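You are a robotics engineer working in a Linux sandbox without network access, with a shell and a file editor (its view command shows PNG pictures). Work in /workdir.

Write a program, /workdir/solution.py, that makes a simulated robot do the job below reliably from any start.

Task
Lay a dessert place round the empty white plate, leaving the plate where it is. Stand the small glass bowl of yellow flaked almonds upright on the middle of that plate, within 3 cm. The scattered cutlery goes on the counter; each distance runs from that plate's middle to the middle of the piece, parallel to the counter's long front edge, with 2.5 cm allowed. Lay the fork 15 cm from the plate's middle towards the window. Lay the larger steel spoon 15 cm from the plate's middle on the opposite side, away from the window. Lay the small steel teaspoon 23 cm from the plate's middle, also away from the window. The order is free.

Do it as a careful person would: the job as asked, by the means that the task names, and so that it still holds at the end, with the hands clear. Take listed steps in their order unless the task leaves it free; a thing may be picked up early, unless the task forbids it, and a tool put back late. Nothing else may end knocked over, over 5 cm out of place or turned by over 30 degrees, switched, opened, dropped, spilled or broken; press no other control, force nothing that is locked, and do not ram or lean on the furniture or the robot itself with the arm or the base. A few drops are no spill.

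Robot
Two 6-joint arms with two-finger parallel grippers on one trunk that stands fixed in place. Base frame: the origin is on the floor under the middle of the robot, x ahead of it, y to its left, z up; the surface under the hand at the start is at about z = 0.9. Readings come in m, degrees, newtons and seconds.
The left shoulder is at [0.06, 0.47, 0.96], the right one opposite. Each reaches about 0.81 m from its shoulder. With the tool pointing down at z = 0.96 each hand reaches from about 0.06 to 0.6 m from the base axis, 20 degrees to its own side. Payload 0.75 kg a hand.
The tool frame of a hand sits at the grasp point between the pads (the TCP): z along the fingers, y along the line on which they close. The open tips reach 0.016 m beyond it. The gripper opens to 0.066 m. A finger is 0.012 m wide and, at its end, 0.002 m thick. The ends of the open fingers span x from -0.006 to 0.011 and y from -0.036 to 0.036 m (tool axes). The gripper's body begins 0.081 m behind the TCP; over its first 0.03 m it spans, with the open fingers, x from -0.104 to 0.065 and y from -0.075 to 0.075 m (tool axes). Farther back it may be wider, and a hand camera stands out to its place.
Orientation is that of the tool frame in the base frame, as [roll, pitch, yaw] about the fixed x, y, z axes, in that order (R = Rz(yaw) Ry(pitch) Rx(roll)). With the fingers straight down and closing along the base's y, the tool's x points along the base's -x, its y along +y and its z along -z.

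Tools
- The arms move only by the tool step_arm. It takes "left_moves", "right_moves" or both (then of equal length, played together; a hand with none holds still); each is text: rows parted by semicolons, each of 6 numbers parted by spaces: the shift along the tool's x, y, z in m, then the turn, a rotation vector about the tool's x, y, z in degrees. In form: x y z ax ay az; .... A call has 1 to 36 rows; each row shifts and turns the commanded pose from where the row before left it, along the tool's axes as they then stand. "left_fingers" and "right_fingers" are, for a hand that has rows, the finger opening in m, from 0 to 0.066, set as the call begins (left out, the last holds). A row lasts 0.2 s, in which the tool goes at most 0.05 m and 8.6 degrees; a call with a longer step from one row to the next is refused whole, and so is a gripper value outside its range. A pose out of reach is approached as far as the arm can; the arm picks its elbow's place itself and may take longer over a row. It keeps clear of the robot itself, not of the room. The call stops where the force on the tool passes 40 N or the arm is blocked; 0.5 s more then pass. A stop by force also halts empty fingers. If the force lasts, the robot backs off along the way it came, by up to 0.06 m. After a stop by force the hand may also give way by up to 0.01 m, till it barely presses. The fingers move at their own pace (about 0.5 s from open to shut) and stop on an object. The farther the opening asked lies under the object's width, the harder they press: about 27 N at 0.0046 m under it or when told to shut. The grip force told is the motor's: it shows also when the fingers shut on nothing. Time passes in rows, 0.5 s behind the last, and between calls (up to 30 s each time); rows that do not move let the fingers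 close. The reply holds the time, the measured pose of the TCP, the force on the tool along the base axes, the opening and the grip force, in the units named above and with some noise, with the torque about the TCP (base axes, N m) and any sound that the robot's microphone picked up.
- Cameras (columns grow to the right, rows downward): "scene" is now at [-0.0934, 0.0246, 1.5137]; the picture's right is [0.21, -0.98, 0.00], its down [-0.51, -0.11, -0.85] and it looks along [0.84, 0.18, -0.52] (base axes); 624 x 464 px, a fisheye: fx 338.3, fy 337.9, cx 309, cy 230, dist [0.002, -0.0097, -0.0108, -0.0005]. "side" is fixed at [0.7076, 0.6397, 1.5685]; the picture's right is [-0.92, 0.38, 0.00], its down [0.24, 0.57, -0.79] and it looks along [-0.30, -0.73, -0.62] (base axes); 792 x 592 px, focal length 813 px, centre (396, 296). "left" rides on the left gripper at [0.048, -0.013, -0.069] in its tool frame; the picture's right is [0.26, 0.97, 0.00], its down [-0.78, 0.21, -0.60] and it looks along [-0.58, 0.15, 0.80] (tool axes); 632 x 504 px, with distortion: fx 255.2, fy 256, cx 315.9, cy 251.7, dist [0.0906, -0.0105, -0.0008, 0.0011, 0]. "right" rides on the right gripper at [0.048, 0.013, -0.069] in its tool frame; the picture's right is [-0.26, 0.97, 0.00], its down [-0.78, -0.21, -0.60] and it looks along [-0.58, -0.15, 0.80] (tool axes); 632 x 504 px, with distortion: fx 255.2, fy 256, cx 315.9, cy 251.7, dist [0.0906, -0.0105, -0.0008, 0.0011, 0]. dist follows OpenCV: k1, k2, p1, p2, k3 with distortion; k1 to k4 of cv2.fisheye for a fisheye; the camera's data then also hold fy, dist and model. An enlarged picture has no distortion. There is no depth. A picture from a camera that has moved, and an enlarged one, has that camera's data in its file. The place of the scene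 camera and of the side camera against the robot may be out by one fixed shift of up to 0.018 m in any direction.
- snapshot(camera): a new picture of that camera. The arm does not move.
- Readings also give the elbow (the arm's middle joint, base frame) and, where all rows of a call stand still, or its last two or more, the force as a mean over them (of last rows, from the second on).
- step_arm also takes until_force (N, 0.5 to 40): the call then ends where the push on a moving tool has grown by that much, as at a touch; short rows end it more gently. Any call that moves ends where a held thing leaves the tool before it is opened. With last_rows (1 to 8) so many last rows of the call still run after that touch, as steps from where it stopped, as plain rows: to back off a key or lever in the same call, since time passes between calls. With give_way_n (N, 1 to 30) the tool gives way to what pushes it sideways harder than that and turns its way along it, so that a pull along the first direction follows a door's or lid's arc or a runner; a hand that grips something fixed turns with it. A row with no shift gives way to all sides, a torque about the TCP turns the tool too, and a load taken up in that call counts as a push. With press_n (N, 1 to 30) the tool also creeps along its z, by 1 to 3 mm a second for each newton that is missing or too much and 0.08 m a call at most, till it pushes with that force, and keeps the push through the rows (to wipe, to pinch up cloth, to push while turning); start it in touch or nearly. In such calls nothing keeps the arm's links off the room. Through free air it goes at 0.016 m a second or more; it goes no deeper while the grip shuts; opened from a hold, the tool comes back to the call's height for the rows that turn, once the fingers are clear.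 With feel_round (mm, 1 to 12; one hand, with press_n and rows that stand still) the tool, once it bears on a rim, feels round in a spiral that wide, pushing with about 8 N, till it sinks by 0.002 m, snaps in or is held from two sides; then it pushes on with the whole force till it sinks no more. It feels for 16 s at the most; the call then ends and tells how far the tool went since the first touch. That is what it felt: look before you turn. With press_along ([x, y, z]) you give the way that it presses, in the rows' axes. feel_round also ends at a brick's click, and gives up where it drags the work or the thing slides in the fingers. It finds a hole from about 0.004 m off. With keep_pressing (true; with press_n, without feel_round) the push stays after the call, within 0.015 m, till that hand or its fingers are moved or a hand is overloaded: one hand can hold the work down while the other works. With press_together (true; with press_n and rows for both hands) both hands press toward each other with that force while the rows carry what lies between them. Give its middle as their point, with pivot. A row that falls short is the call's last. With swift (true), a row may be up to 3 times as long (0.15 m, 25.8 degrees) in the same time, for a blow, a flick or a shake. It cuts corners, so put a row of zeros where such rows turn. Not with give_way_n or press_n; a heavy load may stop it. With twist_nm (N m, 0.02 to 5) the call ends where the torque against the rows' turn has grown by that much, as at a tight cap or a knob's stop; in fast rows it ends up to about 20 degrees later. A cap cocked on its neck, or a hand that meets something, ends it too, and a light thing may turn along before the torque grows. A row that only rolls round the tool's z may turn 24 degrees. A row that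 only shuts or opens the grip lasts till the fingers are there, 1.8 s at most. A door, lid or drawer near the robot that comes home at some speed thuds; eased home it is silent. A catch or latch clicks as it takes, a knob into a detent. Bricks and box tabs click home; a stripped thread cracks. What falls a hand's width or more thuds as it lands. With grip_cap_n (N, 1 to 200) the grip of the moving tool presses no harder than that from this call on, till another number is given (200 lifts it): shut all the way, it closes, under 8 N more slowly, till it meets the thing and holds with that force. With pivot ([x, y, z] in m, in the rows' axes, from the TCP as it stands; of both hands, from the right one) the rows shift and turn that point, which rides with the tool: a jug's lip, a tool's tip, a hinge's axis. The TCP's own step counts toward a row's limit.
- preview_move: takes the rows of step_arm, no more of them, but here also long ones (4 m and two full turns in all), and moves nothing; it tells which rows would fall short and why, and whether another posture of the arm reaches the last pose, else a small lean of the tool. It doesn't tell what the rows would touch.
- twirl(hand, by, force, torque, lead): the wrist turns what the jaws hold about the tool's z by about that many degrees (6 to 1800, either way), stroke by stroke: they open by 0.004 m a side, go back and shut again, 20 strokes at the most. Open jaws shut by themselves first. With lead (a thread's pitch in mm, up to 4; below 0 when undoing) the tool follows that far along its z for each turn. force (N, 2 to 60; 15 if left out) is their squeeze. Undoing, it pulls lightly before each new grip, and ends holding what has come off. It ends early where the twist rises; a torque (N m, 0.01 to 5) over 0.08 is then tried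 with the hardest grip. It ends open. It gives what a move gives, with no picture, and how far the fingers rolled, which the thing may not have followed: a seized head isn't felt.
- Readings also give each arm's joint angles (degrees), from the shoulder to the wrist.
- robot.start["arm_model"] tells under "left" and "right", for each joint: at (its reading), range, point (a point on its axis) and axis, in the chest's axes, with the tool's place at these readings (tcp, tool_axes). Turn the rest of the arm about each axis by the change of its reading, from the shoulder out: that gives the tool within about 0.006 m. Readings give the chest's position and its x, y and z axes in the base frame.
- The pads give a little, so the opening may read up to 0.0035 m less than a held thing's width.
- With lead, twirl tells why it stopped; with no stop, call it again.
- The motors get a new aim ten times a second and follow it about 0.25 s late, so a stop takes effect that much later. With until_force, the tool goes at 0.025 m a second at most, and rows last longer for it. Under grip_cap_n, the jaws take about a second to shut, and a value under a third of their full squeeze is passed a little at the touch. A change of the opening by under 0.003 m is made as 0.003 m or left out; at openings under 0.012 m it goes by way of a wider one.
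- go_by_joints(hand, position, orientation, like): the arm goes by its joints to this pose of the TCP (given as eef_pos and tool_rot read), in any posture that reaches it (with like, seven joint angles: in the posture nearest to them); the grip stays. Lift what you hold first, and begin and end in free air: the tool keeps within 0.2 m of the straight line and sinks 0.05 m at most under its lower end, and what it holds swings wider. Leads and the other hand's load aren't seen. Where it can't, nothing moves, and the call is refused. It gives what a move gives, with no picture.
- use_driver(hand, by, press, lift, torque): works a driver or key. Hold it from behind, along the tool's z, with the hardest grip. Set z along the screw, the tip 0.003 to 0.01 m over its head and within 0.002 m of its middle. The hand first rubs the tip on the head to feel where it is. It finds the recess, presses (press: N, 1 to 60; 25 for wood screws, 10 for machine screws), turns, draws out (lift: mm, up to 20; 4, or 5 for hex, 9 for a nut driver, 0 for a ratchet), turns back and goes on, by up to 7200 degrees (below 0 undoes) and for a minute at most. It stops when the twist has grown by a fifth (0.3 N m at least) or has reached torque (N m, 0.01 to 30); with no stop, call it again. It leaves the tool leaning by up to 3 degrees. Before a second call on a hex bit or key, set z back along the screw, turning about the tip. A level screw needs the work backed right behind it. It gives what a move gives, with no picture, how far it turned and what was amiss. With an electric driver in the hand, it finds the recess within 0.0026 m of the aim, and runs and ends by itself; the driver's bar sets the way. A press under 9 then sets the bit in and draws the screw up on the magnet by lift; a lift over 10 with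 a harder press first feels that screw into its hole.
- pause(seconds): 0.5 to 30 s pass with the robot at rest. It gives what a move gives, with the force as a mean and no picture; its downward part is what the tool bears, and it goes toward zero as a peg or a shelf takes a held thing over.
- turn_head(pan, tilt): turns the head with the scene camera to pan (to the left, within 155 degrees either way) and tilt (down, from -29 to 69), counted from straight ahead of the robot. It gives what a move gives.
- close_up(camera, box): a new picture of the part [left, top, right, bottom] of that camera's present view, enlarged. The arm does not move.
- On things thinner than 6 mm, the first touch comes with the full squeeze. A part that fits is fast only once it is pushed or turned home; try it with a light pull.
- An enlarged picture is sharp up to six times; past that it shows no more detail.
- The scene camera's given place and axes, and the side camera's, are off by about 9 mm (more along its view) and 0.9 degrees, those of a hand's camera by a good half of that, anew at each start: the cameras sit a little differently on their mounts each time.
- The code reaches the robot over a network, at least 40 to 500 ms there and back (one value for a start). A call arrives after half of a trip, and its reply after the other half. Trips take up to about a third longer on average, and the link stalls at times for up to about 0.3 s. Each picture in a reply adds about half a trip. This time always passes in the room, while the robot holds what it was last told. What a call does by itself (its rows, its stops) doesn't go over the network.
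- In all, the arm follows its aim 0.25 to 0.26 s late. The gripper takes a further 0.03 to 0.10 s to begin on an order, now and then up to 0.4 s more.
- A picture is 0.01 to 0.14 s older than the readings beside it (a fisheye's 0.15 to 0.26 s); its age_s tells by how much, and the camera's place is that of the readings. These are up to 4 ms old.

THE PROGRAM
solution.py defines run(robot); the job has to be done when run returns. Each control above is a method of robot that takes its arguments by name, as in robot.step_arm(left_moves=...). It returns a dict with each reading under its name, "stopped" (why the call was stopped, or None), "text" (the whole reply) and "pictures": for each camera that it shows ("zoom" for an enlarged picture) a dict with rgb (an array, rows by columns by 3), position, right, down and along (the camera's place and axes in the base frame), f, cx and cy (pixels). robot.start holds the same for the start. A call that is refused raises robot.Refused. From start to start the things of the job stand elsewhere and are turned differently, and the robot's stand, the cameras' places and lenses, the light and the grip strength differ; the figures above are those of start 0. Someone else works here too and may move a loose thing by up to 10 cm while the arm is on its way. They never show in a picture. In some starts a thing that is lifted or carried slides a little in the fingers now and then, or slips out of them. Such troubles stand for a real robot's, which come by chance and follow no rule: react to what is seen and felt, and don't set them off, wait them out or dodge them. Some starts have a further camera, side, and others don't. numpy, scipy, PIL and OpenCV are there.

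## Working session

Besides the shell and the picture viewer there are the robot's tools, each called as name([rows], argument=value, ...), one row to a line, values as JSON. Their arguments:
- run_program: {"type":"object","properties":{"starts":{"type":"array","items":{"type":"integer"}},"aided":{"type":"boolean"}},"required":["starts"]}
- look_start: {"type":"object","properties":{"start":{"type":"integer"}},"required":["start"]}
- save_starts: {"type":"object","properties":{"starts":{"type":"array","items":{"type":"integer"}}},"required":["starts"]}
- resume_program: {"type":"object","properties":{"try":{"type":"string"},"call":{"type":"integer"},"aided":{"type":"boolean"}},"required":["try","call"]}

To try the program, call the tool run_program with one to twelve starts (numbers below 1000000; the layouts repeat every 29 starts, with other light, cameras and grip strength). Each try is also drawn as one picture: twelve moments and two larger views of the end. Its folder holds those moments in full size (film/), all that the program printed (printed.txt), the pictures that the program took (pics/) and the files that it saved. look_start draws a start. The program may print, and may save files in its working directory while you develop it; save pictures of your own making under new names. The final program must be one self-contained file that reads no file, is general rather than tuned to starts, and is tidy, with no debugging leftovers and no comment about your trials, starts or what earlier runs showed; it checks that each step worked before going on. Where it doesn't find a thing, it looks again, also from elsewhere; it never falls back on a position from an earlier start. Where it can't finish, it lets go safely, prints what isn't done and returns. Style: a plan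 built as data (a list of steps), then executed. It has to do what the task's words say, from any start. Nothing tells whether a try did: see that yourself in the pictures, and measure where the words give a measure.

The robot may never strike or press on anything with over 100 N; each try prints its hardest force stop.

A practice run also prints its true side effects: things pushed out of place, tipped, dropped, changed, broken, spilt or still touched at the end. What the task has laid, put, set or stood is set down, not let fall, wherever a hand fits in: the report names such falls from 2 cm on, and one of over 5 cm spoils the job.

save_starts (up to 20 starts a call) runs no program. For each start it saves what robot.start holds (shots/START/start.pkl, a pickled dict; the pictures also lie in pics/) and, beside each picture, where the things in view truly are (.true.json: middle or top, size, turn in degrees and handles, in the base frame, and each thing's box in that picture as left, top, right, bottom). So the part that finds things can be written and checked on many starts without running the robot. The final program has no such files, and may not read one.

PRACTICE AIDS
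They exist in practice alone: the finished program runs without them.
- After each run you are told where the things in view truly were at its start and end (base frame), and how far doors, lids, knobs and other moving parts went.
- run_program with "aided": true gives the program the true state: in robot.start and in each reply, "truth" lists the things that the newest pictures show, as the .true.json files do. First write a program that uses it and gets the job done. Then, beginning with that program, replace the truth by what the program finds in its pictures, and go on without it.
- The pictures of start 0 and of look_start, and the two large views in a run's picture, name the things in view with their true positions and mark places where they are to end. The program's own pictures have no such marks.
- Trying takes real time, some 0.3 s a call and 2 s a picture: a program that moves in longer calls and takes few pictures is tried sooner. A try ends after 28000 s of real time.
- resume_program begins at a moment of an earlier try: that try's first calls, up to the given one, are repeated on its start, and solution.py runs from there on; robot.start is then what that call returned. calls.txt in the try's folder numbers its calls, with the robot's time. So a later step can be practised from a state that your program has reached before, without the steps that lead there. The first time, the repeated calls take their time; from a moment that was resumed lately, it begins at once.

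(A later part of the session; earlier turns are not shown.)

```bash
cd /workdir; sed -n 1,520p dev/main.py
```

```text
"""Lay a dessert place round the white plate.

The head camera surveys the counter in enlarged pictures, and the things are found by their outlines.
A plan, a list of transfers, is built from that and carried out, with a new survey after each transfer.
The joint readings are too rough for thin cutlery, so each hand finds its true pose by matching the
counter's speckle in its own camera against the survey, and finds the last millimetres by touch.

Poses are 4 x 4 matrices in the base frame; lengths are in metres and angles in radians.
"""
import itertools
import math
from contextlib import suppress
from dataclasses import dataclass, replace
from functools import cache

import cv2
import numpy as np
from scipy import ndimage, optimize
from scipy.spatial.transform import Rotation

# ---------------------------------------------------------------- geometry

COUNTER_Z = 0.9
UP = np.array([0.0, 0.0, 1.0])


def frame(position=(0, 0, 0), rotation=np.eye(3)):
    pose = np.eye(4)
    pose[:3, :3], pose[:3, 3] = rotation, position
    return pose


def turn(axis, angle):
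    return frame(rotation=Rotation.from_euler(axis, angle).as_matrix())


def lying(xy, yaw=0.0, z=COUNTER_Z):
    return frame((xy[0], xy[1], z)) @ turn("z", yaw)


def shifted(pose, shift):
    return frame(shift) @ pose


def placed(pose, points):
    return points @ pose[:3, :3].T + pose[:3, 3]


def yaw_of(pose):
    return math.atan2(pose[1, 0], pose[0, 0])


def apart(a, b):
    return float(np.linalg.norm(a[:2, 3] - b[:2, 3]))


def wrapped(angle):
    return (angle + math.pi) % (2 * math.pi) - math.pi


def spread(reach, step):
    return np.linspace(-reach, reach, 2 * round(reach / step) + 1)


def unit(vectors):
    return vectors / np.maximum(np.linalg.norm(vectors, axis=-1, keepdims=True), 1e-9)


def from_rotvec(vector):
    return Rotation.from_rotvec(vector).as_matrix()


def to_rotvec(matrix):
    return Rotation.from_matrix(matrix).as_rotvec()


def circle(radius, z):
    angles = np.radians(np.arange(0, 360, 15))
    return np.column_stack([radius * np.cos(angles), radius * np.sin(angles), z + 0 * angles])


# ---------------------------------------------------------------- the job and its things

PLATE_RADIUS, PLATE_RIM, PLATE_WELL = 0.1, 0.019, 0.007
BOWL_RADIUS, BOWL_RIM, BOWL_FLARE = 0.0548, 0.052, math.radians(16)
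ALMONDS_RADIUS, ALMONDS_LEVEL = 0.03, 0.02

# Distance from the plate's middle along the front edge. The window is at the counter's left end (+).
SETTING = {"bowl": 0.0, "fork": 0.15, "spoon": -0.15, "teaspoon": -0.23}
ALLOWED = {"bowl": 0.03, "fork": 0.025, "spoon": 0.025, "teaspoon": 0.025}
MOST_PLANS = 12
GRIP_SPOTS = (0.07, 0.16)       # how far behind its middle a piece may be pinched, as a share of its length

# Cutlery outlines: (distance from the handle's end, half width, height over the counter) in mm.
FORK_PROFILE = [(0, 2, 1.5), (5, 6, 1.5), (29, 6.2, 3.8), (54, 5.3, 7), (79, 4, 10), (103, 2.7, 12), (111, 3, 11.8),
                (119, 6, 11), (128, 10, 9.3), (138, 12, 6.4), (148, 12.2, 3.8), (156, 11.5, 3), (163, 11.2, 4.3),
                (173, 11, 9), (195, 10.3, 21.5)]
SPOON_PROFILE = [(0, 2, 1.5), (5, 6, 1.5), (29, 6.4, 2.7), (54, 5.8, 6.4), (79, 4.5, 11), (104, 3.2, 15.5),
                 (119, 2.8, 17), (126, 3.5, 16.3), (129, 9, 16), (135, 14.5, 15.5), (144, 18.3, 15), (155, 19.5, 15),
                 (166, 18.2, 15), (177, 14, 15.3), (185, 8, 15.5), (189, 1, 15.6)]


class Setback(Exception):
    """A step did not go as planned; the counter has to be looked at again."""


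class Piece:
    """The outline of a piece of cutlery about its middle, with x pointing from handle to head."""

    def __init__(self, profile, neck, tines_from=None, scale=1.0, roll=0):
        table = np.array(profile) * scale / 1000
        self.length = table[-1, 0]
        self.neck = neck * scale / 1000 - self.length / 2
        self.along, self.half_width, self.height = table[:, 0] - self.length / 2, table[:, 1], table[:, 2]
        edges = [np.column_stack([self.along, side * self.half_width, self.height]) for side in (1, -1)]
        if tines_from:
            tines = edges[0][table[:, 0] >= tines_from / 1000]
            edges += [tines * [1, share, 1] for share in (-0.3, 0.3)]
        lines = [resample(edge, 0.002) for edge in edges]
        starts, ends = np.vstack([line[:-1] for line in lines]), np.vstack([line[1:] for line in lines])
        x, y, _ = (starts + ends).T / 2
        cuts = [(self.neck - self.length / 2) / 2, self.neck, (self.neck + self.length / 2) / 2]
        self.parts = np.eye(8, dtype=np.float32)[2 * np.digitize(x, cuts) + (y > 0)]
        rolled = turn("x", math.radians(roll))
        rolled[1, 3] = -rolled[1, 2] * self.height_at(-GRIP_SPOTS[0] * self.length)
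        self.starts, self.ends = placed(rolled, starts), placed(rolled, ends)

    def height_at(self, along):
        return np.interp(along, self.along, self.height)


def turned_over(profile):
    """The profile of a piece that has rolled over and rests on the top of its handle."""
    along, half_width, height = np.array(profile, float).T
    slope = np.max((height[1:] - height[0]) / along[1:])
    return np.column_stack([along, half_width, 2 * height[0] + slope * along - height])


def ways_of_lying(profile, rolls, **marks):
    """A piece's outlines: flat, rocked to either side, and face down."""
    return [Piece(profile, roll=roll, **marks) for roll in (0, *rolls)] + [Piece(turned_over(profile), **marks)]


def resample(line, step):
    run = np.concatenate([[0], np.cumsum(np.linalg.norm(np.diff(line, axis=0), axis=1))])
    at = np.linspace(0, run[-1], round(run[-1] / step) + 1)
    return np.column_stack([np.interp(at, run, column) for column in line.T])


OUTLINES = {"fork": ways_of_lying(FORK_PROFILE, (), neck=111, tines_from=148),
            "spoon": ways_of_lying(SPOON_PROFILE, (20, -20), neck=126),
            "teaspoon": ways_of_lying(SPOON_PROFILE, (20, -20), neck=126, scale=0.74)}
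PIECES = {name: outlines[0] for name, outlines in OUTLINES.items()}
THINGS = ("plate", *SETTING)
BOWL_BODY = np.vstack([circle(BOWL_RADIUS, BOWL_RIM), circle(0.047, 0.025), circle(0.028, 0.0)])

# ---------------------------------------------------------------- pictures


@dataclass
class View:
    """A picture with its camera; the rows of `axes` are the picture's right, down and along."""
    rgb: np.ndarray
    position: np.ndarray
    axes: np.ndarray
    focal: np.ndarray
    centre: np.ndarray
    dist: tuple = ()

    @classmethod
    def of(cls, picture):
        axes = Rotation.from_matrix([picture[key] for key in ("right", "down", "along")]).as_matrix()
        return cls(picture["rgb"], np.array(picture["position"], float), axes,
                   np.array([picture["f"], picture.get("fy", picture["f"])]),
                   np.array([picture["cx"], picture["cy"]]) - 0.5, tuple(picture.get("dist", ())))

    def moved(self, change):
        """The same picture from a camera shifted by change[:3] and turned by change[3:]."""
        return replace(self, position=self.position + change[:3], axes=self.axes @ from_rotvec(change[3:]).T)

    def pixels(self, points):
        local = (points - self.position) @ self.axes.T
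        uv = np.clip(local[..., :2] / np.maximum(local[..., 2:], 1e-4), -2, 2)
        if self.dist:
            k1, k2, p1, p2, _ = self.dist
            u, v = np.moveaxis(uv, -1, 0)
            r2 = np.minimum(u * u + v * v, 4)
            gain = 1 + k1 * r2 + k2 * r2 * r2
            uv = np.stack([u * gain + 2 * p1 * u * v + p2 * (r2 + 2 * u * u),
                           v * gain + 2 * p2 * u * v + p1 * (r2 + 2 * v * v)], -1)
        return uv * self.focal + self.centre

    def on_counter(self, pixels):
        """The points of the counter at these pixels of an undistorted picture."""
        rays = (pixels - self.centre) / self.focal @ self.axes[:2] + self.axes[2]
        return self.position + rays * (COUNTER_Z - self.position[2]) / rays[..., 2:]

    def colours(self, points):
        return cv2.remap(self.rgb, self.pixels(points).astype(np.float32), None, cv2.INTER_LINEAR)

    def without(self, points):
        """The picture with the body that these points span blacked out."""
        outline = cv2.convexHull(self.pixels(points).round().astype(np.int32))
        return replace(self, rgb=cv2.fillConvexPoly(self.rgb.copy(), outline, 0))


def stitch(tiles):
    """Blend enlarged pictures from one camera pose into a single view."""
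    focal = np.mean([tile.focal for tile in tiles], axis=0)
    corners = np.array([(corner - tile.centre) / tile.focal
                        for tile in tiles for corner in (0, np.array(tile.rgb.shape[1::-1]))])
    centre = -corners.min(0) * focal
    width, height = np.ceil(np.ptp(corners, axis=0) * focal).astype(int)
    total, weight = np.zeros((height, width, 3), np.float32), np.zeros((height, width, 1), np.float32)
    for tile in tiles:
        scale = focal / tile.focal
        warp = np.column_stack([np.diag(scale), centre - tile.centre * scale])
        inside = np.pad(np.ones(np.subtract(tile.rgb.shape[:2], 4), np.uint8), 2)
        ramp = cv2.warpAffine(cv2.distanceTransform(inside, cv2.DIST_L1, 3), warp, (width, height))[..., None]
        total += ramp * cv2.warpAffine(tile.rgb, warp, (width, height), flags=cv2.INTER_CUBIC)
        weight += ramp
    rgb = (total / np.maximum(weight, 1e-6)).round().astype(np.uint8)
    return replace(tiles[0], rgb=rgb, focal=focal, centre=centre)


def blur(image, sigma):
    return cv2.GaussianBlur(image, (0, 0), sigma)


def shrink(image, factor):
    return cv2.resize(image, None, fx=1 / factor, fy=1 / factor, interpolation=cv2.INTER_AREA)


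def wide_blur(image, sigma):
    return cv2.resize(blur(shrink(image, 8), sigma / 8), image.shape[1::-1])


def correlate(image, kernel):
    return cv2.filter2D(image, -1, kernel, borderType=cv2.BORDER_CONSTANT)


def peaks(scores, spacing, least, most):
    found = np.argwhere((scores == ndimage.maximum_filter(scores, spacing)) & (scores > least))
    return sorted(map(tuple, found), key=lambda cell: -scores[cell])[:most]


class Chart:
    """A view laid flat on the level z, over a box (low corner, high corner); rows run along x."""

    def __init__(self, view, box, cell, z=COUNTER_Z):
        self.view, self.low, self.cell, self.z = view, np.array(box[0], float), cell, z
        counts = np.round((box[1] - self.low) / cell).astype(int)
        self.points = self.place(np.stack(np.indices(counts), -1))
        self.rgb = view.colours(self.points)
        self.seen = cv2.erode(self.rgb.any(2).astype(np.uint8), np.ones((9, 9))) > 0
        self.shade = np.log(self.rgb.mean(2, dtype=np.float32) + 12)

    def place(self, cells):
        xy = self.low + np.asarray(cells) * self.cell
        return np.concatenate([xy, np.full(xy.shape[:-1] + (1,), self.z)], -1)

    def cells(self, points):
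        """Where points of any height show in the chart."""
        eye = self.view.position
        flat = eye[:2] + (points[..., :2] - eye[:2]) * (eye[2] - self.z) / (eye[2] - points[..., 2:])
        return (flat - self.low) / self.cell

    def speckle(self):
        band = blur(self.shade, 0.001 / self.cell) - blur(self.shade, 0.004 / self.cell)
        return self.seen * band / np.sqrt(blur(band * band, 0.006 / self.cell) + 0.02 ** 2)


def box_round(point, reach):
    return point[:2] - reach, point[:2] + reach


# ---------------------------------------------------------------- where the cameras truly are

HAND_DOUBT = np.array([0.008] * 3 + [0.07] * 3)
HEAD_DOUBT = np.array([0.012] * 3 + [0.015] * 3)
FEWEST_MATCHES = 22
TIP_REACH = 0.016
# The end of a finger as its hand's camera sees it: corners in the tool frame, with y counted from the pad.
FINGER_OUTLINE = np.array([(0.0128, 0.0127, -0.0053), (0.0094, 0, TIP_REACH), (-0.0009, 0, TIP_REACH),
                           (-0.0091, 0.0022, -0.0075)])
FINGERS_FIT = 0.75


@dataclass
class Sighting:
    score: float
    pose: np.ndarray


def best_of(sightings):
    return max(sightings, key=lambda sighting: sighting.score, default=None)


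def find_mount(view, opening):
    """The shift that puts the dark fingers where a picture shows them; the view's pose is in the tool frame."""
    line = resample(FINGER_OUTLINE + [0, opening / 2, 0], 0.0012)
    outlines = np.array([line, line[::-1] * [1, -1, 1]])
    runs = unit(np.diff(view.pixels(outlines), axis=1)).reshape(-1, 2)
    outward = np.column_stack([-runs[:, 1], runs[:, 0]])
    points = (outlines[:, 1:] + outlines[:, :-1]).reshape(-1, 3) / 2
    shade, best = np.log(view.rgb.mean(2, dtype=np.float32) + 12), np.zeros(3)
    for reach, step, sigma in ((0.0144, 0.0012, 2.0), (0.0016, 0.0002, 1.0)):
        shifts = best + np.array(list(itertools.product(spread(reach, step), repeat=3))) * [1, 1, 2.5] @ view.axes
        slope = np.dstack([cv2.Sobel(blur(shade, sigma), -1, *order) for order in ((1, 0), (0, 1))])
        slope /= np.sqrt((slope ** 2).sum(2, keepdims=True) + 0.15 ** 2)
        at = view.pixels(points - shifts[:, None]).astype(np.float32)
        scores = (cv2.remap(slope, at, None, cv2.INTER_LINEAR) * outward).sum(2).mean(1)
        best = shifts[scores.argmax()]
    return Sighting(scores.max(), frame(best))


def match_speckle(view, survey, doubt):
    """Pixels of a hand's view and the points of the surveyed counter that they show, or None."""
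    cell, half = 0.001, 16
    span, reach = float(np.clip(2.2 * (view.position[2] - COUNTER_Z), 0.15, 0.32)), round(doubt / cell)
    chart = Chart(view, box_round(view.position, span), cell)
    mine = chart.speckle()
    known = Chart(survey, box_round(view.position, span + reach * cell), cell).speckle()
    here, there = [], []
    for i, j in itertools.product(range(half, len(mine) - half, round(span / cell / 15)), repeat=2):
        patch = mine[i - half:i + half + 1, j - half:j + half + 1]
        if not patch.all() or patch.std() < 0.5:
            continue
        window = known[i - half:i + half + 2 * reach + 1, j - half:j + half + 2 * reach + 1]
        fit = cv2.matchTemplate(window, patch, cv2.TM_CCORR) / patch.size / patch.std()
        a, b = np.unravel_index(fit.argmax(), fit.shape)
        if fit[a, b] > 0.4 and 0 < a < fit.shape[0] - 1 and 0 < b < fit.shape[1] - 1:
            here.append((i, j))
            there.append((i + a - reach + summit(*fit[a - 1:a + 2, b]), j + b - reach + summit(*fit[a, b - 1:b + 2])))
    if len(here) < 8:
        return None
    here, there = np.array(here, float), np.array(there, float)
    agreeing = cv2.findHomography(here, there, cv2.RANSAC, 1.5, maxIters=4000)[1].ravel() > 0
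    if agreeing.sum() < 8:
        return None
    return view.pixels(chart.place(here[agreeing])), chart.place(there[agreeing])


def summit(before, top, after):
    """The offset of a parabola's top from the middle one of three samples."""
    return 0.5 * (after - before) / max(2 * top - before - after, 1e-9)


def locate(view, survey, guess=np.zeros(6)):
    """The change that brings a hand's camera to its true pose, and the matches that show it, or None."""
    change = guess
    for doubt in (0.05, 0.012, 0.005):
        match = match_speckle(view.moved(change), survey, doubt)
        if match is None:
            return None
        pixels, points = match
        change = optimize.least_squares(
            lambda c: np.append(view.moved(c).pixels(points) - pixels, c / HAND_DOUBT),
            change, loss="soft_l1", x_scale=HAND_DOUBT).x
    misfit = np.linalg.norm(view.moved(change).pixels(points) - pixels, axis=1)
    if len(pixels) < FEWEST_MATCHES or np.median(misfit) > 1.2:
        return None
    return change, pixels, points


def head_error(survey, hand_views):
    """The change of the head camera's pose that makes the counter look the same from the hands."""
    fixes = [(view, *fix) for view in hand_views if (fix := locate(view, survey))]

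    def misfit(changes):
        head, *hands = changes.reshape(-1, 6)
        parts = [head / HEAD_DOUBT]
        for change, (view, _, pixels, points) in zip(hands, fixes):
            points = survey.moved(head).on_counter(survey.pixels(points))
            parts += [change / HAND_DOUBT, (view.moved(change).pixels(points) - pixels).ravel()]
        return np.concatenate(parts)

    first = np.concatenate([np.zeros(6), *(fix[1] for fix in fixes)])
    return optimize.least_squares(misfit, first, x_scale="jac").x[:6]


# ---------------------------------------------------------------- finding the things

PIECE_FIT, PLATE_FIT, BOWL_FIT = 0.44, 0.5, 0.3
CLOSE_PIECE_FIT, CLOSE_RING_FIT = 0.3, 0.2      # enough for a thing that is seen where it is expected
SURVEY_BOX = ((0.15, -0.7), (0.87, 0.57))
FARTHEST_PIECE = 0.76


class Edges(Chart):
    """A chart of the sharp edges: `field` holds (cos, sin) of twice their direction, weighted up to 1."""

    def __init__(self, view, box, z=COUNTER_Z):
        super().__init__(view, box, 0.0005, z)
        fine = blur(self.shade, 0.4)
        fine -= 0.8 * blur(fine, 1.2)
        dx, dy = cv2.Sobel(fine, -1, 0, 1), cv2.Sobel(fine, -1, 1, 0)
        energy = blur(dx * dx + dy * dy, 1.0)
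        usual = np.exp(wide_blur(np.log(energy + 1e-4), 24))
        field = blur(np.dstack([dy * dy - dx * dx, -2 * dx * dy]), 1.0) * (self.seen / (energy + usual))[..., None]
        self.field = (field - wide_blur(field, 48)) * self.seen[..., None]

    def agreement(self, starts, ends, shifts):
        """How well an edge runs along each short line (columns) under each shift (rows)."""
        a, b = self.cells(starts), self.cells(ends)
        at = np.float32((a + b) / 2) + np.float32(self.cells(starts[0] + shifts) - a[0])[:, None]
        field = cv2.remap(self.field, np.ascontiguousarray(at[..., ::-1]), None, cv2.INTER_LINEAR)
        double = np.float32(2 * np.arctan2(*(b - a).T[::-1]))
        return field[..., 0] * np.cos(double) + field[..., 1] * np.sin(double)

    def front_edge(self):
        """A pose on the counter's front edge with y along it: the innermost of the long straight lines."""
        line = np.outer(spread(0.42, 0.004), [0, 1, 0])
        depths, yaws = np.arange(0.16, 0.45, 0.001), spread(0.2, 0.002)
        fits = []
        for yaw in yaws:
            pose = lying((0, 0), yaw)
            points = placed(pose, line)
            fits.append(self.agreement(points[:-1], points[1:], np.outer(depths, pose[:3, 0])).mean(1))
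        best = np.argmax((np.maximum(fits, 0) ** 3).sum(1))
        if fits[best].max() < 0.25:
            return None
        return lying((0, 0), yaws[best]) @ frame((depths[fits[best] > 0.3 * fits[best].max()].max(), 0, 0))

    def bars(self, allowed):
        """Poses of narrow straight strips of edges, which may be handles."""
        cell = 4 * self.cell
        field = shrink(self.field * allowed[..., None], 4)
        x, y = np.meshgrid(spread(0.044, cell), spread(0.044, cell), indexing="ij")
        yaws, fits = np.radians(np.arange(0, 180, 3)), []
        for yaw in yaws:
            along, across = x * math.cos(yaw) + y * math.sin(yaw), y * math.cos(yaw) - x * math.sin(yaw)
            strip = (np.abs(along) < 0.045) * np.clip((0.006 - np.abs(across)) / cell, 0, 1)
            fits.append(correlate(field @ np.float32([math.cos(2 * yaw), math.sin(2 * yaw)]), strip / strip.sum()))
        best_yaw = yaws[np.argmax(fits, 0)]
        return [lying(self.place(4 * np.array(at) + 1.5), best_yaw[at]) for at in peaks(np.max(fits, 0), 15, 0.1, 50)]

    def fit_piece(self, piece, pose, slide, side, swing, step):
        """The best fit of a piece's outline near a pose. Each part of it that is in view has to agree."""
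        shifts = np.array([(x, y, 0) for x in spread(slide, 1.5 * step) for y in spread(side, step)]) @ pose[:3, :3].T
        at = np.float32(self.cells(placed(pose, piece.starts)))[None, :, ::-1]
        in_view = piece.parts * cv2.remap(np.uint8(self.seen), at.copy(), None, cv2.INTER_NEAREST).T
        in_view = in_view[:, in_view.sum(0) > 0.4 * piece.parts.sum(0)]
        if in_view.shape[1] < 6:
            return Sighting(0, pose)
        fits = []
        for angle in spread(swing, step / (0.4 * piece.length)):
            turned = pose @ turn("z", angle)
            each = self.agreement(placed(turned, piece.starts), placed(turned, piece.ends), shifts)
            scores = np.exp(np.log(np.maximum(each @ in_view / in_view.sum(0), 0) + 0.03).mean(1))
            fits.append(Sighting(scores.max(), shifted(turned, shifts[scores.argmax()])))
        return best_of(fits)

    def settle_piece(self, name, pose):
        """The best fit, from a rough one, of any way in which the piece may lie."""
        return best_of(self.fit_piece(piece, self.fit_piece(piece, pose, 0.03, 0.005, 0.07, 0.001).pose,
                                      0.0015, 0.001, 0.015, 0.0004) for piece in OUTLINES[name])

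    def piece_on_bar(self, piece, bar):
        """A rough fit of a piece whose arched handle shows as this bar, either way round."""
        eye, fits = self.view.position, []
        marks = np.array([-0.4 * piece.length, piece.neck - 0.1 * piece.length])
        nearer = 1 - piece.height_at(marks) / (eye[2] - COUNTER_Z)
        for way in (1, -1):
            shown = bar[:3, 3] + np.outer(marks - marks.mean(), way * bar[:3, 0])
            near, far = eye + (shown - eye) * nearer[:, None]
            pose = lying((near + far) / 2, math.atan2(*(far - near)[1::-1])) @ frame((-marks.mean(), 0, 0))
            fits.append(self.fit_piece(piece, pose, 0.045, 0.006, 0.11, 0.002))
        return best_of(fits)

    def candidates(self, name, bars):
        """The good fits of a piece on these bars."""
        face_up, *_, face_down = OUTLINES[name]
        rough = (best_of(self.piece_on_bar(piece, bar) for piece in (face_up, face_down)) for bar in bars)
        fits = (self.settle_piece(name, fit.pose) for fit in sorted(rough, key=lambda fit: -fit.score)[:10])
        return [fit for fit in fits if fit.score > PIECE_FIT]

    def rings(self, radius, least):
        """Circles of about this radius on the chart's level, as (score, middle)."""
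        cell, field, fits = 2 * self.cell, shrink(self.field, 2), []
        x, y = np.meshgrid(*[spread(round(1.1 * radius, 3), cell)] * 2, indexing="ij")
        double = 2 * np.arctan2(y, x)
        for size in radius * np.linspace(0.97, 1.03, 7):
            ring = np.clip(1.2 - np.abs(np.hypot(x, y) - size) / cell, 0, 1)
            fits.append(-(correlate(field[..., 0], ring * np.cos(double))
                          + correlate(field[..., 1], ring * np.sin(double))) / ring.sum())
        best = np.max(fits, 0)
        return [(best[at], self.place(2 * np.array(at) + 0.5)) for at in peaks(best, 21, least, 12)]


def disc_colours(view, middle, inner, outer):
    """Hue (0 to 180), saturation and value (0 to 255) of a flat ring."""
    radius, angle = np.meshgrid(np.linspace(inner, outer, 12), np.radians(np.arange(0, 360, 4)))
    points = middle + np.dstack([radius * np.cos(angle), radius * np.sin(angle), 0 * radius])
    return np.moveaxis(cv2.cvtColor(view.colours(points), cv2.COLOR_RGB2HSV), -1, 0)


def almond_share(view, foot):
    hue, saturation, value = disc_colours(view, foot + ALMONDS_LEVEL * UP, 0, ALMONDS_RADIUS)
    return np.mean((hue > 14) & (hue < 38) & (saturation > 70) & (value > 50))


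def find_plate(view, box):
    """A round rim of the plate's size with plain white inside it."""
    found = []
    for score, middle in Edges(view, box, COUNTER_Z + PLATE_RIM).rings(PLATE_RADIUS, PLATE_FIT):
        _, saturation, value = disc_colours(view, middle, 0.065, 0.092)
        white = np.mean((saturation < 70) & (value > 0.75 * np.percentile(value, 80)))
        if white > 0.65:
            found.append(Sighting(score * white, lying(middle)))
    return best_of(found)


def find_bowl(view, box, foot_z, least=BOWL_FIT):
    """A round rim of the bowl's size with yellow under it, for a bowl that stands on the level foot_z."""
    found = []
    for score, middle in Edges(view, box, foot_z + BOWL_RIM).rings(BOWL_RADIUS, least):
        pose = lying(middle, z=foot_z)
        if almond_share(view, pose[:3, 3]) > 0.5:
            found.append(Sighting(score, pose))
```

```bash
cd /workdir; sed -n 520,880p dev/main.py
```

```text
            found.append(Sighting(score, pose))
    return best_of(found)


def find_cutlery(edges, front, known):
    """`known` together with the fits of the missing pieces that explain the most outline, none of it twice."""
    depth = (edges.points - front[:3, 3]) @ front[:3, 0]
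    bars = edges.bars((depth > 0.002) & (edges.points[..., 0] < FARTHEST_PIECE))
    missing = [name for name in PIECES if name not in known]
    best, most = known, 0
    for choice in itertools.product(*([None, *edges.candidates(name, bars)] for name in missing)):
        fits = {name: fit for name, fit in zip(missing, choice) if fit}
        found = {**known, **{name: fit.pose for name, fit in fits.items()}}
        explained = sum(fit.score * PIECES[name].length for name, fit in fits.items())
        pairs = itertools.combinations((found[name] for name in PIECES if name in found), 2)
        if explained > most and not any(same_outline(*pair) for pair in pairs):
            best, most = found, explained
    return best


def same_outline(a, b):
    along, across, _ = np.abs((np.linalg.inv(a) @ b)[:3, 3])
    return along < 0.1 and across < 0.015 and abs(a[:3, 0] @ b[:3, 0]) > 0.95


def find_things(view, box, front, known):
    """`known` (poses by name) together with the things that this view adds to it."""
    found = dict(known)
    if "plate" not in found and (plate := find_plate(view, box)):
        found["plate"] = plate.pose
    if "bowl" not in found:
        bowl = find_bowl(view, box, COUNTER_Z)
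        if "plate" in found and (not bowl or apart(bowl.pose, found["plate"]) < PLATE_RADIUS):
            bowl = find_bowl(view, box_round(found["plate"][:3, 3], 0.16), COUNTER_Z + PLATE_WELL)
        if bowl:
            found["bowl"] = bowl.pose
    return found if found.keys() >= PIECES.keys() else find_cutlery(Edges(view, box), front, found)


def find_near(view, name, pose):
    """The pose of a thing if the view shows it within a few centimetres of `pose`, or None."""
    box = box_round(pose[:3, 3], 0.14)
    if name == "bowl":
        bowl = find_bowl(view, box, pose[2, 3], CLOSE_RING_FIT)
        return lying(bowl.pose[:2, 3], yaw_of(pose), pose[2, 3]) if bowl and apart(bowl.pose, pose) < 0.03 else None
    edges = Edges(view, box)
    fit = edges.settle_piece(name, edges.fit_piece(PIECES[name], pose, 0.021, 0.016, 0.2, 0.0015).pose)
    return fit.pose if fit.score > CLOSE_PIECE_FIT else None


# ---------------------------------------------------------------- the arms

OPEN = 0.066
FINGERS_DOWN = turn("y", math.pi)
TOUCH_FORCE = 11.5
STRETCH_PLANNED, STRETCH_MOST = 0.018, 0.004     # how far the wrist stays short of a straight arm
PARKED = {"left": frame((0.28, 0.44, 1.16)) @ turn("z", math.radians(-35)) @ FINGERS_DOWN,
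          "right": frame((0.28, -0.47, 1.16)) @ turn("z", math.radians(25)) @ FINGERS_DOWN}


class Arm:
    """One arm: its reach, its commanded pose (`aim`) and the error of its readings as last seen."""

    def __init__(self, robot, side):
        self.robot, self.side, self.reading = robot, side, robot.start
        model = robot.start["arm_model"][side]
        shoulder, elbow, wrist = (np.array(model["point"][joint]) for joint in (1, 3, 5))
        self.shoulder = shoulder + robot.start["chest position"]
        self.upper, self.fore, self.hand = (np.linalg.norm(link) for link in
                                            (elbow - shoulder, wrist - elbow, model["tcp"] - wrist))
        self.aim = self.read_pose()
        self.shift_error, self.turn_error = np.zeros(3), np.eye(3)
        self.mount = Sighting(FINGERS_FIT, frame())

    def read_pose(self):
        rotation = Rotation.from_euler("xyz", self.reading[f"{self.side}_tool_rot"], degrees=True)
        return frame(self.reading[f"{self.side}_eef_pos"], rotation.as_matrix())

    def pose(self):
        read = self.read_pose()
        return frame(read[:3, 3] + self.shift_error, self.turn_error @ read[:3, :3])

    def opening(self):
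        return self.reading[f"{self.side}_gripper_width"]

    def holds_something(self):
        return 0.0004 < self.opening() < 0.016

    def wrist(self, poses):
        return poses[..., :3, 3] - self.hand * poses[..., :3, 2] - self.shoulder

    def strain(self, poses):
        """The cost of holding each pose: it grows as the arm straightens, and is infinite out of range."""
        wrist = self.wrist(poses)
        distance = np.linalg.norm(wrist, axis=-1)
        sideways = unit(np.cross(UP, wrist))
        droop = np.arccos(np.clip((self.fore ** 2 + distance ** 2 - self.upper ** 2) / (2 * self.fore * distance), -1, 1))
        forearm = np.cos(droop)[..., None] * unit(wrist) + np.sin(droop)[..., None] * np.cross(sideways, unit(wrist))
        bend = np.degrees(np.arccos(np.sum(forearm * poses[..., :3, 2], -1)))
        hinge = unit(np.cross(forearm, poses[..., :3, 2]))
        roll = np.degrees(np.arccos(np.clip(np.sum(hinge * poses[..., :3, 1], -1), -1, 1)))
        slack = self.upper + self.fore - distance
        possible = (slack > STRETCH_PLANNED) & (distance > 0.2) & (bend > 25) & (bend < 118) & (roll < 150)
        return np.where(possible, (np.maximum(0.045 - slack, 0) / 0.03) ** 2 + (roll / 200) ** 2, np.inf)

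    def within_reach(self, pose):
        """The pose, leant a little and then drawn in if the wrist would be out of reach."""
        most = self.upper + self.fore - STRETCH_MOST
        for _ in range(12):
            wrist = self.wrist(pose)
            if np.linalg.norm(wrist) <= most:
                return pose
            lean = from_rotvec(math.radians(0.5) * unit(np.cross(pose[:3, 2], wrist)))
            pose = frame(pose[:3, 3], lean @ pose[:3, :3])
        wrist = self.wrist(pose)
        excess = np.linalg.norm(wrist[:2]) - math.sqrt(most ** 2 - wrist[2] ** 2)
        return shifted(pose, -max(excess, 0) * unit(wrist * [1, 1, 0]))

    def between(self, start, end, shares):
        """Poses on the straight way from start to end, rolling the way round that the wrist allows."""
        ends = []
        for pose in (start, end):
            lean = unit(np.cross(-UP, pose[:3, 2])) * math.acos(np.clip(-pose[2, 2], -1, 1))
            heading = math.atan2(*(pose[:3, 3] - self.shoulder)[1::-1])
            yaw = yaw_of(from_rotvec(-lean) @ pose[:3, :3] @ FINGERS_DOWN[:3, :3])
            ends.append(np.array([*pose[:3, 3], *lean, heading + wrapped(yaw - heading)]))
        mixes = ends[0] + np.outer(shares, ends[1] - ends[0])
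        return [frame(mix[:3], from_rotvec(mix[3:6])) @ turn("z", mix[6]) @ FINGERS_DOWN for mix in mixes]

    def way(self, start, end, pace):
        """Waypoints about `pace` apart, closer at both ends for a gentle start and stop."""
        way = self.between(start, end, np.linspace(0, 1, 9))
        angle = sum(np.linalg.norm(to_rotvec(a[:3, :3].T @ b[:3, :3])) for a, b in zip(way, way[1:]))
        count = max(math.ceil(np.linalg.norm(end[:3, 3] - start[:3, 3]) / pace), math.ceil(math.degrees(angle) / 4.5), 2)
        shares = np.arange(1, count + 1) / count
        return self.between(start, end, shares * shares * (3 - 2 * shares))

    def command(self, aims, fingers=None):
        """Play commanded poses, one a row; a stop on the way is a setback."""
        grip = {} if fingers is None else {f"{self.side}_fingers": fingers}
        for first in range(0, len(aims), 36):
            batch = [self.aim, *aims[first:first + 36]]
            steps = [np.linalg.inv(a) @ b for a, b in zip(batch, batch[1:])]
            rows = [[*step[:3, 3], *np.degrees(to_rotvec(step[:3, :3]))] for step in steps]
            moves = "; ".join(" ".join(f"{value:.5f}" for value in row) for row in rows)
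            try:
                self.reading = self.robot.step_arm(**{f"{self.side}_moves": moves}, **grip)
            except self.robot.Refused as refusal:
                raise Setback(f"a move of the {self.side} arm was refused: {refusal}") from refusal
            self.aim = batch[-1]
            if self.reading["stopped"]:
                self.aim = self.read_pose()
                raise Setback(f"the {self.side} arm stopped: {self.reading['stopped']}")

    def follow(self, way, fingers=None):
        """Take the true hand along waypoints: the aim keeps its present offset from it."""
        now = self.pose()
        shift, rotation = self.aim[:3, 3] - now[:3, 3], now[:3, :3].T @ self.aim[:3, :3]
        self.command([self.within_reach(frame(pose[:3, 3] + shift, pose[:3, :3] @ rotation)) for pose in way], fingers)

    def go(self, target, pace=0.028, fingers=None):
        self.follow(self.way(self.pose(), target, pace), fingers)

    def settle(self, target, tolerance):
        """Go to a nearby target, and again while the joints' friction leaves the hand short of it."""
        for _ in range(4):
            if np.linalg.norm(self.pose()[:3, 3] - target[:3, 3]) > tolerance:
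                self.go(target, 0.008)

    def nudge(self, shift, fingers=None):
        count = max(math.ceil(np.linalg.norm(shift) / 0.012), 1)
        self.command([self.within_reach(shifted(self.aim, shift * (k + 1) / count)) for k in range(count)], fingers)

    def grip(self, opening):
        self.command([self.aim] * 3, opening)

    def rise(self, height, way=UP):
        """Go up by a height, making up for what the joints' friction swallows."""
        goal = self.pose()[2, 3] + height
        for _ in range(3):
            missing = goal - self.pose()[2, 3]
            if missing > 0.004:
                self.nudge(way * missing / way[2])

    def sink_to_touch(self, lowest):
        """Go down towards the point `lowest` in small steps till the hand stalls against a force, then ease off.

        Gives the height at which it touched, or None.
        """
        step, drag, force = 0.003, 0.0, 0.0
        for _ in range(30):
            ahead = lowest - self.pose()[:3, 3]
            if ahead[2] > 0:
                break
            self.nudge(np.append(np.clip(0.5 * ahead[:2], -0.0015, 0.0015) * (force < 0.7 * TOUCH_FORCE), -step))
            sunk, force = lowest[2] - ahead[2] - self.pose()[2, 3], self.reading[f"{self.side}_ft_force"][2]
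            if sunk > 0.8 * step:
                drag = force
            elif sunk < 0.45 * step and force > max(TOUCH_FORCE, drag + 3):
                self.nudge(0.005 * UP)
                return self.pose()[2, 3]
        return None

    def snapshot(self):
        """A picture from the hand, set right for the way in which its camera sits on the mount."""
        view, tool = View.of(self.robot.snapshot(camera=self.side)["pictures"][self.side]), self.read_pose()
        if self.mount.score < 0.93 and self.opening() > OPEN - 0.002:
            own = replace(view, position=placed(np.linalg.inv(tool), view.position), axes=view.axes @ tool[:3, :3])
            self.mount = best_of([self.mount, find_mount(own, self.opening())])
        return replace(view, position=view.position + tool[:3, :3] @ self.mount.pose[:3, 3])

    def look(self, survey, bowl=None):
        """The hand's picture at its true pose, which the counter shows wherever no glass bends the view."""
        view = self.snapshot()
        lever = self.read_pose()[:3, 3] - view.position
        change = np.append(self.shift_error + lever - self.turn_error @ lever, to_rotvec(self.turn_error))
        clear = view if bowl is None else replace(view, rgb=view.moved(change).without(placed(bowl, BOWL_BODY)).rgb)
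        if fix := locate(clear, survey, change) or locate(clear, survey):
            change = fix[0]
            self.turn_error = from_rotvec(change[3:])
            self.shift_error = change[:3] + self.turn_error @ lever - lever
        return view.moved(change)

    def park(self):
        self.shift_error, self.turn_error = np.zeros(3), np.eye(3)
        parked, now = PARKED[self.side], self.pose()
        if np.abs(now - parked).max() < 0.04 and np.linalg.norm(now[:3, 3] - parked[:3, 3]) < 0.025:
            return
        if now[2, 3] < SAFE_Z - 0.02:
            self.go(shifted(now, (SAFE_Z - now[2, 3]) * UP))
        self.go(parked, fingers=OPEN)


# ---------------------------------------------------------------- planning

SAFE_Z = COUNTER_Z + 0.14
CLUTTER_TOP = COUNTER_Z + 0.09
MOST_ASKEW = math.radians(20)
RELAY_SPOTS = [(x, y) for x in np.arange(0.34, 0.63, 0.035) for y in spread(0.21, 0.035)]


@dataclass
class Holds:
    """Poses of the tool in a thing's own frame, such that it can be taken by any one and laid by any other."""
    poses: np.ndarray
    opening: float
    cost: float
    taking_costs: np.ndarray
    laying_costs: np.ndarray


@dataclass
class Transfer:
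    """One step of the plan. `grasp` and `release` are the tool's poses in the thing's own frame."""
    thing: str
    arm: Arm
    opening: float
    source: np.ndarray
    grasp: np.ndarray
    goal: np.ndarray
    release: np.ndarray
    cost: float


def cutlery_holds(piece):
    """Pinches on the handle's edges. From taking to laying, the hand only rolls about the piece's length."""
    rolls = np.radians([0, 7, -7, 14, -14, 21, -21])
    pitches = np.radians([0, 10, 18, 25, 31, 36, -10, -20, -30])
    for opening, back, pitch, flip in itertools.product((0.034, 0.021), GRIP_SPOTS, pitches, (0, 1)):
        along = -back * piece.length
        hold = turn("y", -pitch) @ turn("z", flip * math.pi) @ FINGERS_DOWN
        tip = placed(hold, FINGER_OUTLINE[1:3])
        lowest = tip[:, 2].min()
        rise = lowest + piece.height_at(along) - tip[:, 2].mean()
        hold = shifted(hold, (along - tip[:, 0].mean() + rise * math.tan(pitch), 0, -lowest))
        axis = frame((0, 0, piece.height_at(along)))
        poses = np.array([axis @ turn("x", roll) @ np.linalg.inv(axis) @ hold for roll in rolls])
        cost = 100 * (0.034 - opening) + 8 * (back - GRIP_SPOTS[0]) + 2 * pitch ** 2 + 0.6 * flip
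        yield Holds(poses, opening, cost, 40 * rolls ** 2, 12 * rolls ** 2)


def bowl_holds():
    """Pinches on the wall. From taking to laying, only the place round the rim differs."""
    azimuths = np.radians(np.arange(0, 360, 10))
    for lean, tip, flip in itertools.product(np.radians([0, 12, -12, 24, -24, 34, -34]), np.radians([0, 5, 10]), (0, 1)):
        hold = (frame((0, BOWL_RADIUS - 0.003, BOWL_RIM - 0.005)) @ turn("x", -BOWL_FLARE - tip)
                @ turn("y", lean) @ turn("z", flip * math.pi) @ FINGERS_DOWN @ frame((-0.003, 0, 0)))
        poses = np.array([turn("z", azimuth) @ hold for azimuth in azimuths])
        yield Holds(poses, 0.04, 3 * lean ** 2 + 20 * tip ** 2, 0 * azimuths, 0 * azimuths)


HOLDS = {"bowl": list(bowl_holds()), **{name: list(cutlery_holds(piece)) for name, piece in PIECES.items()}}


@cache
def hand_points(opening):
    """Points on the fingers, the camera and the gripper's body, in the tool frame."""
    fingers = [(x * depth, side * (opening / 2 + bulk), z) for side in (1, -1) for x in (1, -1)
               for depth, bulk, z in ((0.004, 0.002, TIP_REACH), (0.008, 0.01, -0.005), (0.013, 0.02, -0.03),
                                      (0.02, 0.035, -0.06))]
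    camera = [(x, y, -0.06) for x in (0.035, 0.06) for y in (-0.025, 0.025)]
    body = [(x, y, z) for x in (-0.104, -0.05, 0.01, 0.065) for y in (-0.075, -0.025, 0.025, 0.075)
            for z in (-0.081, -0.111)]
    return np.array(fingers), np.array(camera + body)


def posts(name, pose):
    """A thing as upright cylinders: rows of (x, y, radius, top)."""
    if name in PIECES:
        piece = PIECES[name]
        along = np.linspace(-0.47, 0.47, 14) * piece.length
        middles = placed(pose, np.outer(along, [1, 0, 0]))
        radii = np.interp(along, piece.along, piece.half_width) + 0.002
        return np.column_stack([middles[:, :2], radii, middles[:, 2] + piece.height_at(along) + 0.002])
    radius, height = (PLATE_RADIUS, PLATE_RIM) if name == "plate" else (BOWL_RADIUS, BOWL_RIM)
    return np.array([[*pose[:2, 3], radius, pose[2, 3] + height + 0.001]])


def posts_without(places, *names):
    return np.vstack([posts(name, pose) for name, pose in places.items() if name not in names])


def gaps(points, obstacles):
    """The level distance of each point (rows) from each cylinder (columns)."""
    return np.linalg.norm(points[:, None, :2] - obstacles[:, :2], axis=-1) - obstacles[:, 2]


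def hand_fits(tool, opening, obstacles):
    fingers, body = (placed(tool, points) for points in hand_points(opening))
    return body[:, 2].min() > COUNTER_Z + 0.012 and all(
        np.maximum(gaps(points, obstacles), points[:, 2:] - obstacles[:, 3]).min() > margin
        for points, margin in ((fingers, 0.003), (body, 0.012)))


def room_for(name, pose, places, margin):
    """Whether a thing would lie clear of the others at this pose. The bowl may stand on the plate."""
    own = posts(name, pose)
    others = posts_without(places, name, *(["plate"] if pose[2, 3] > COUNTER_Z else []))
    return (gaps(own, others) - own[:, 2:3]).min() > margin


def goals_for(places, front):
    """Where each thing belongs; the cutlery lies square to the front edge, handles to the front."""
    plate = lying(places["plate"][:2, 3], yaw_of(front))
    return {name: plate @ frame((0, distance, PLATE_WELL if name == "bowl" else 0)) for name, distance in SETTING.items()}


def misplaced(places, front, share):
    """The things that are not seen within this share of their allowance."""
    goals = goals_for(places, front)
    return [name for name in SETTING if name not in places or apart(places[name], goals[name]) > share * ALLOWED[name]]


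class Clutter(Chart):
    """Where the survey shows the sharp outlines of things that have no part in the job."""

    def __init__(self, survey, front, places):
        for name, pose in places.items():
            survey = survey.without(np.vstack([circle(radius, z) + (x, y, 0) for x, y, radius, top in posts(name, pose)
                                               for z in (COUNTER_Z, top)]))
        super().__init__(survey, SURVEY_BOX, 0.001)
```

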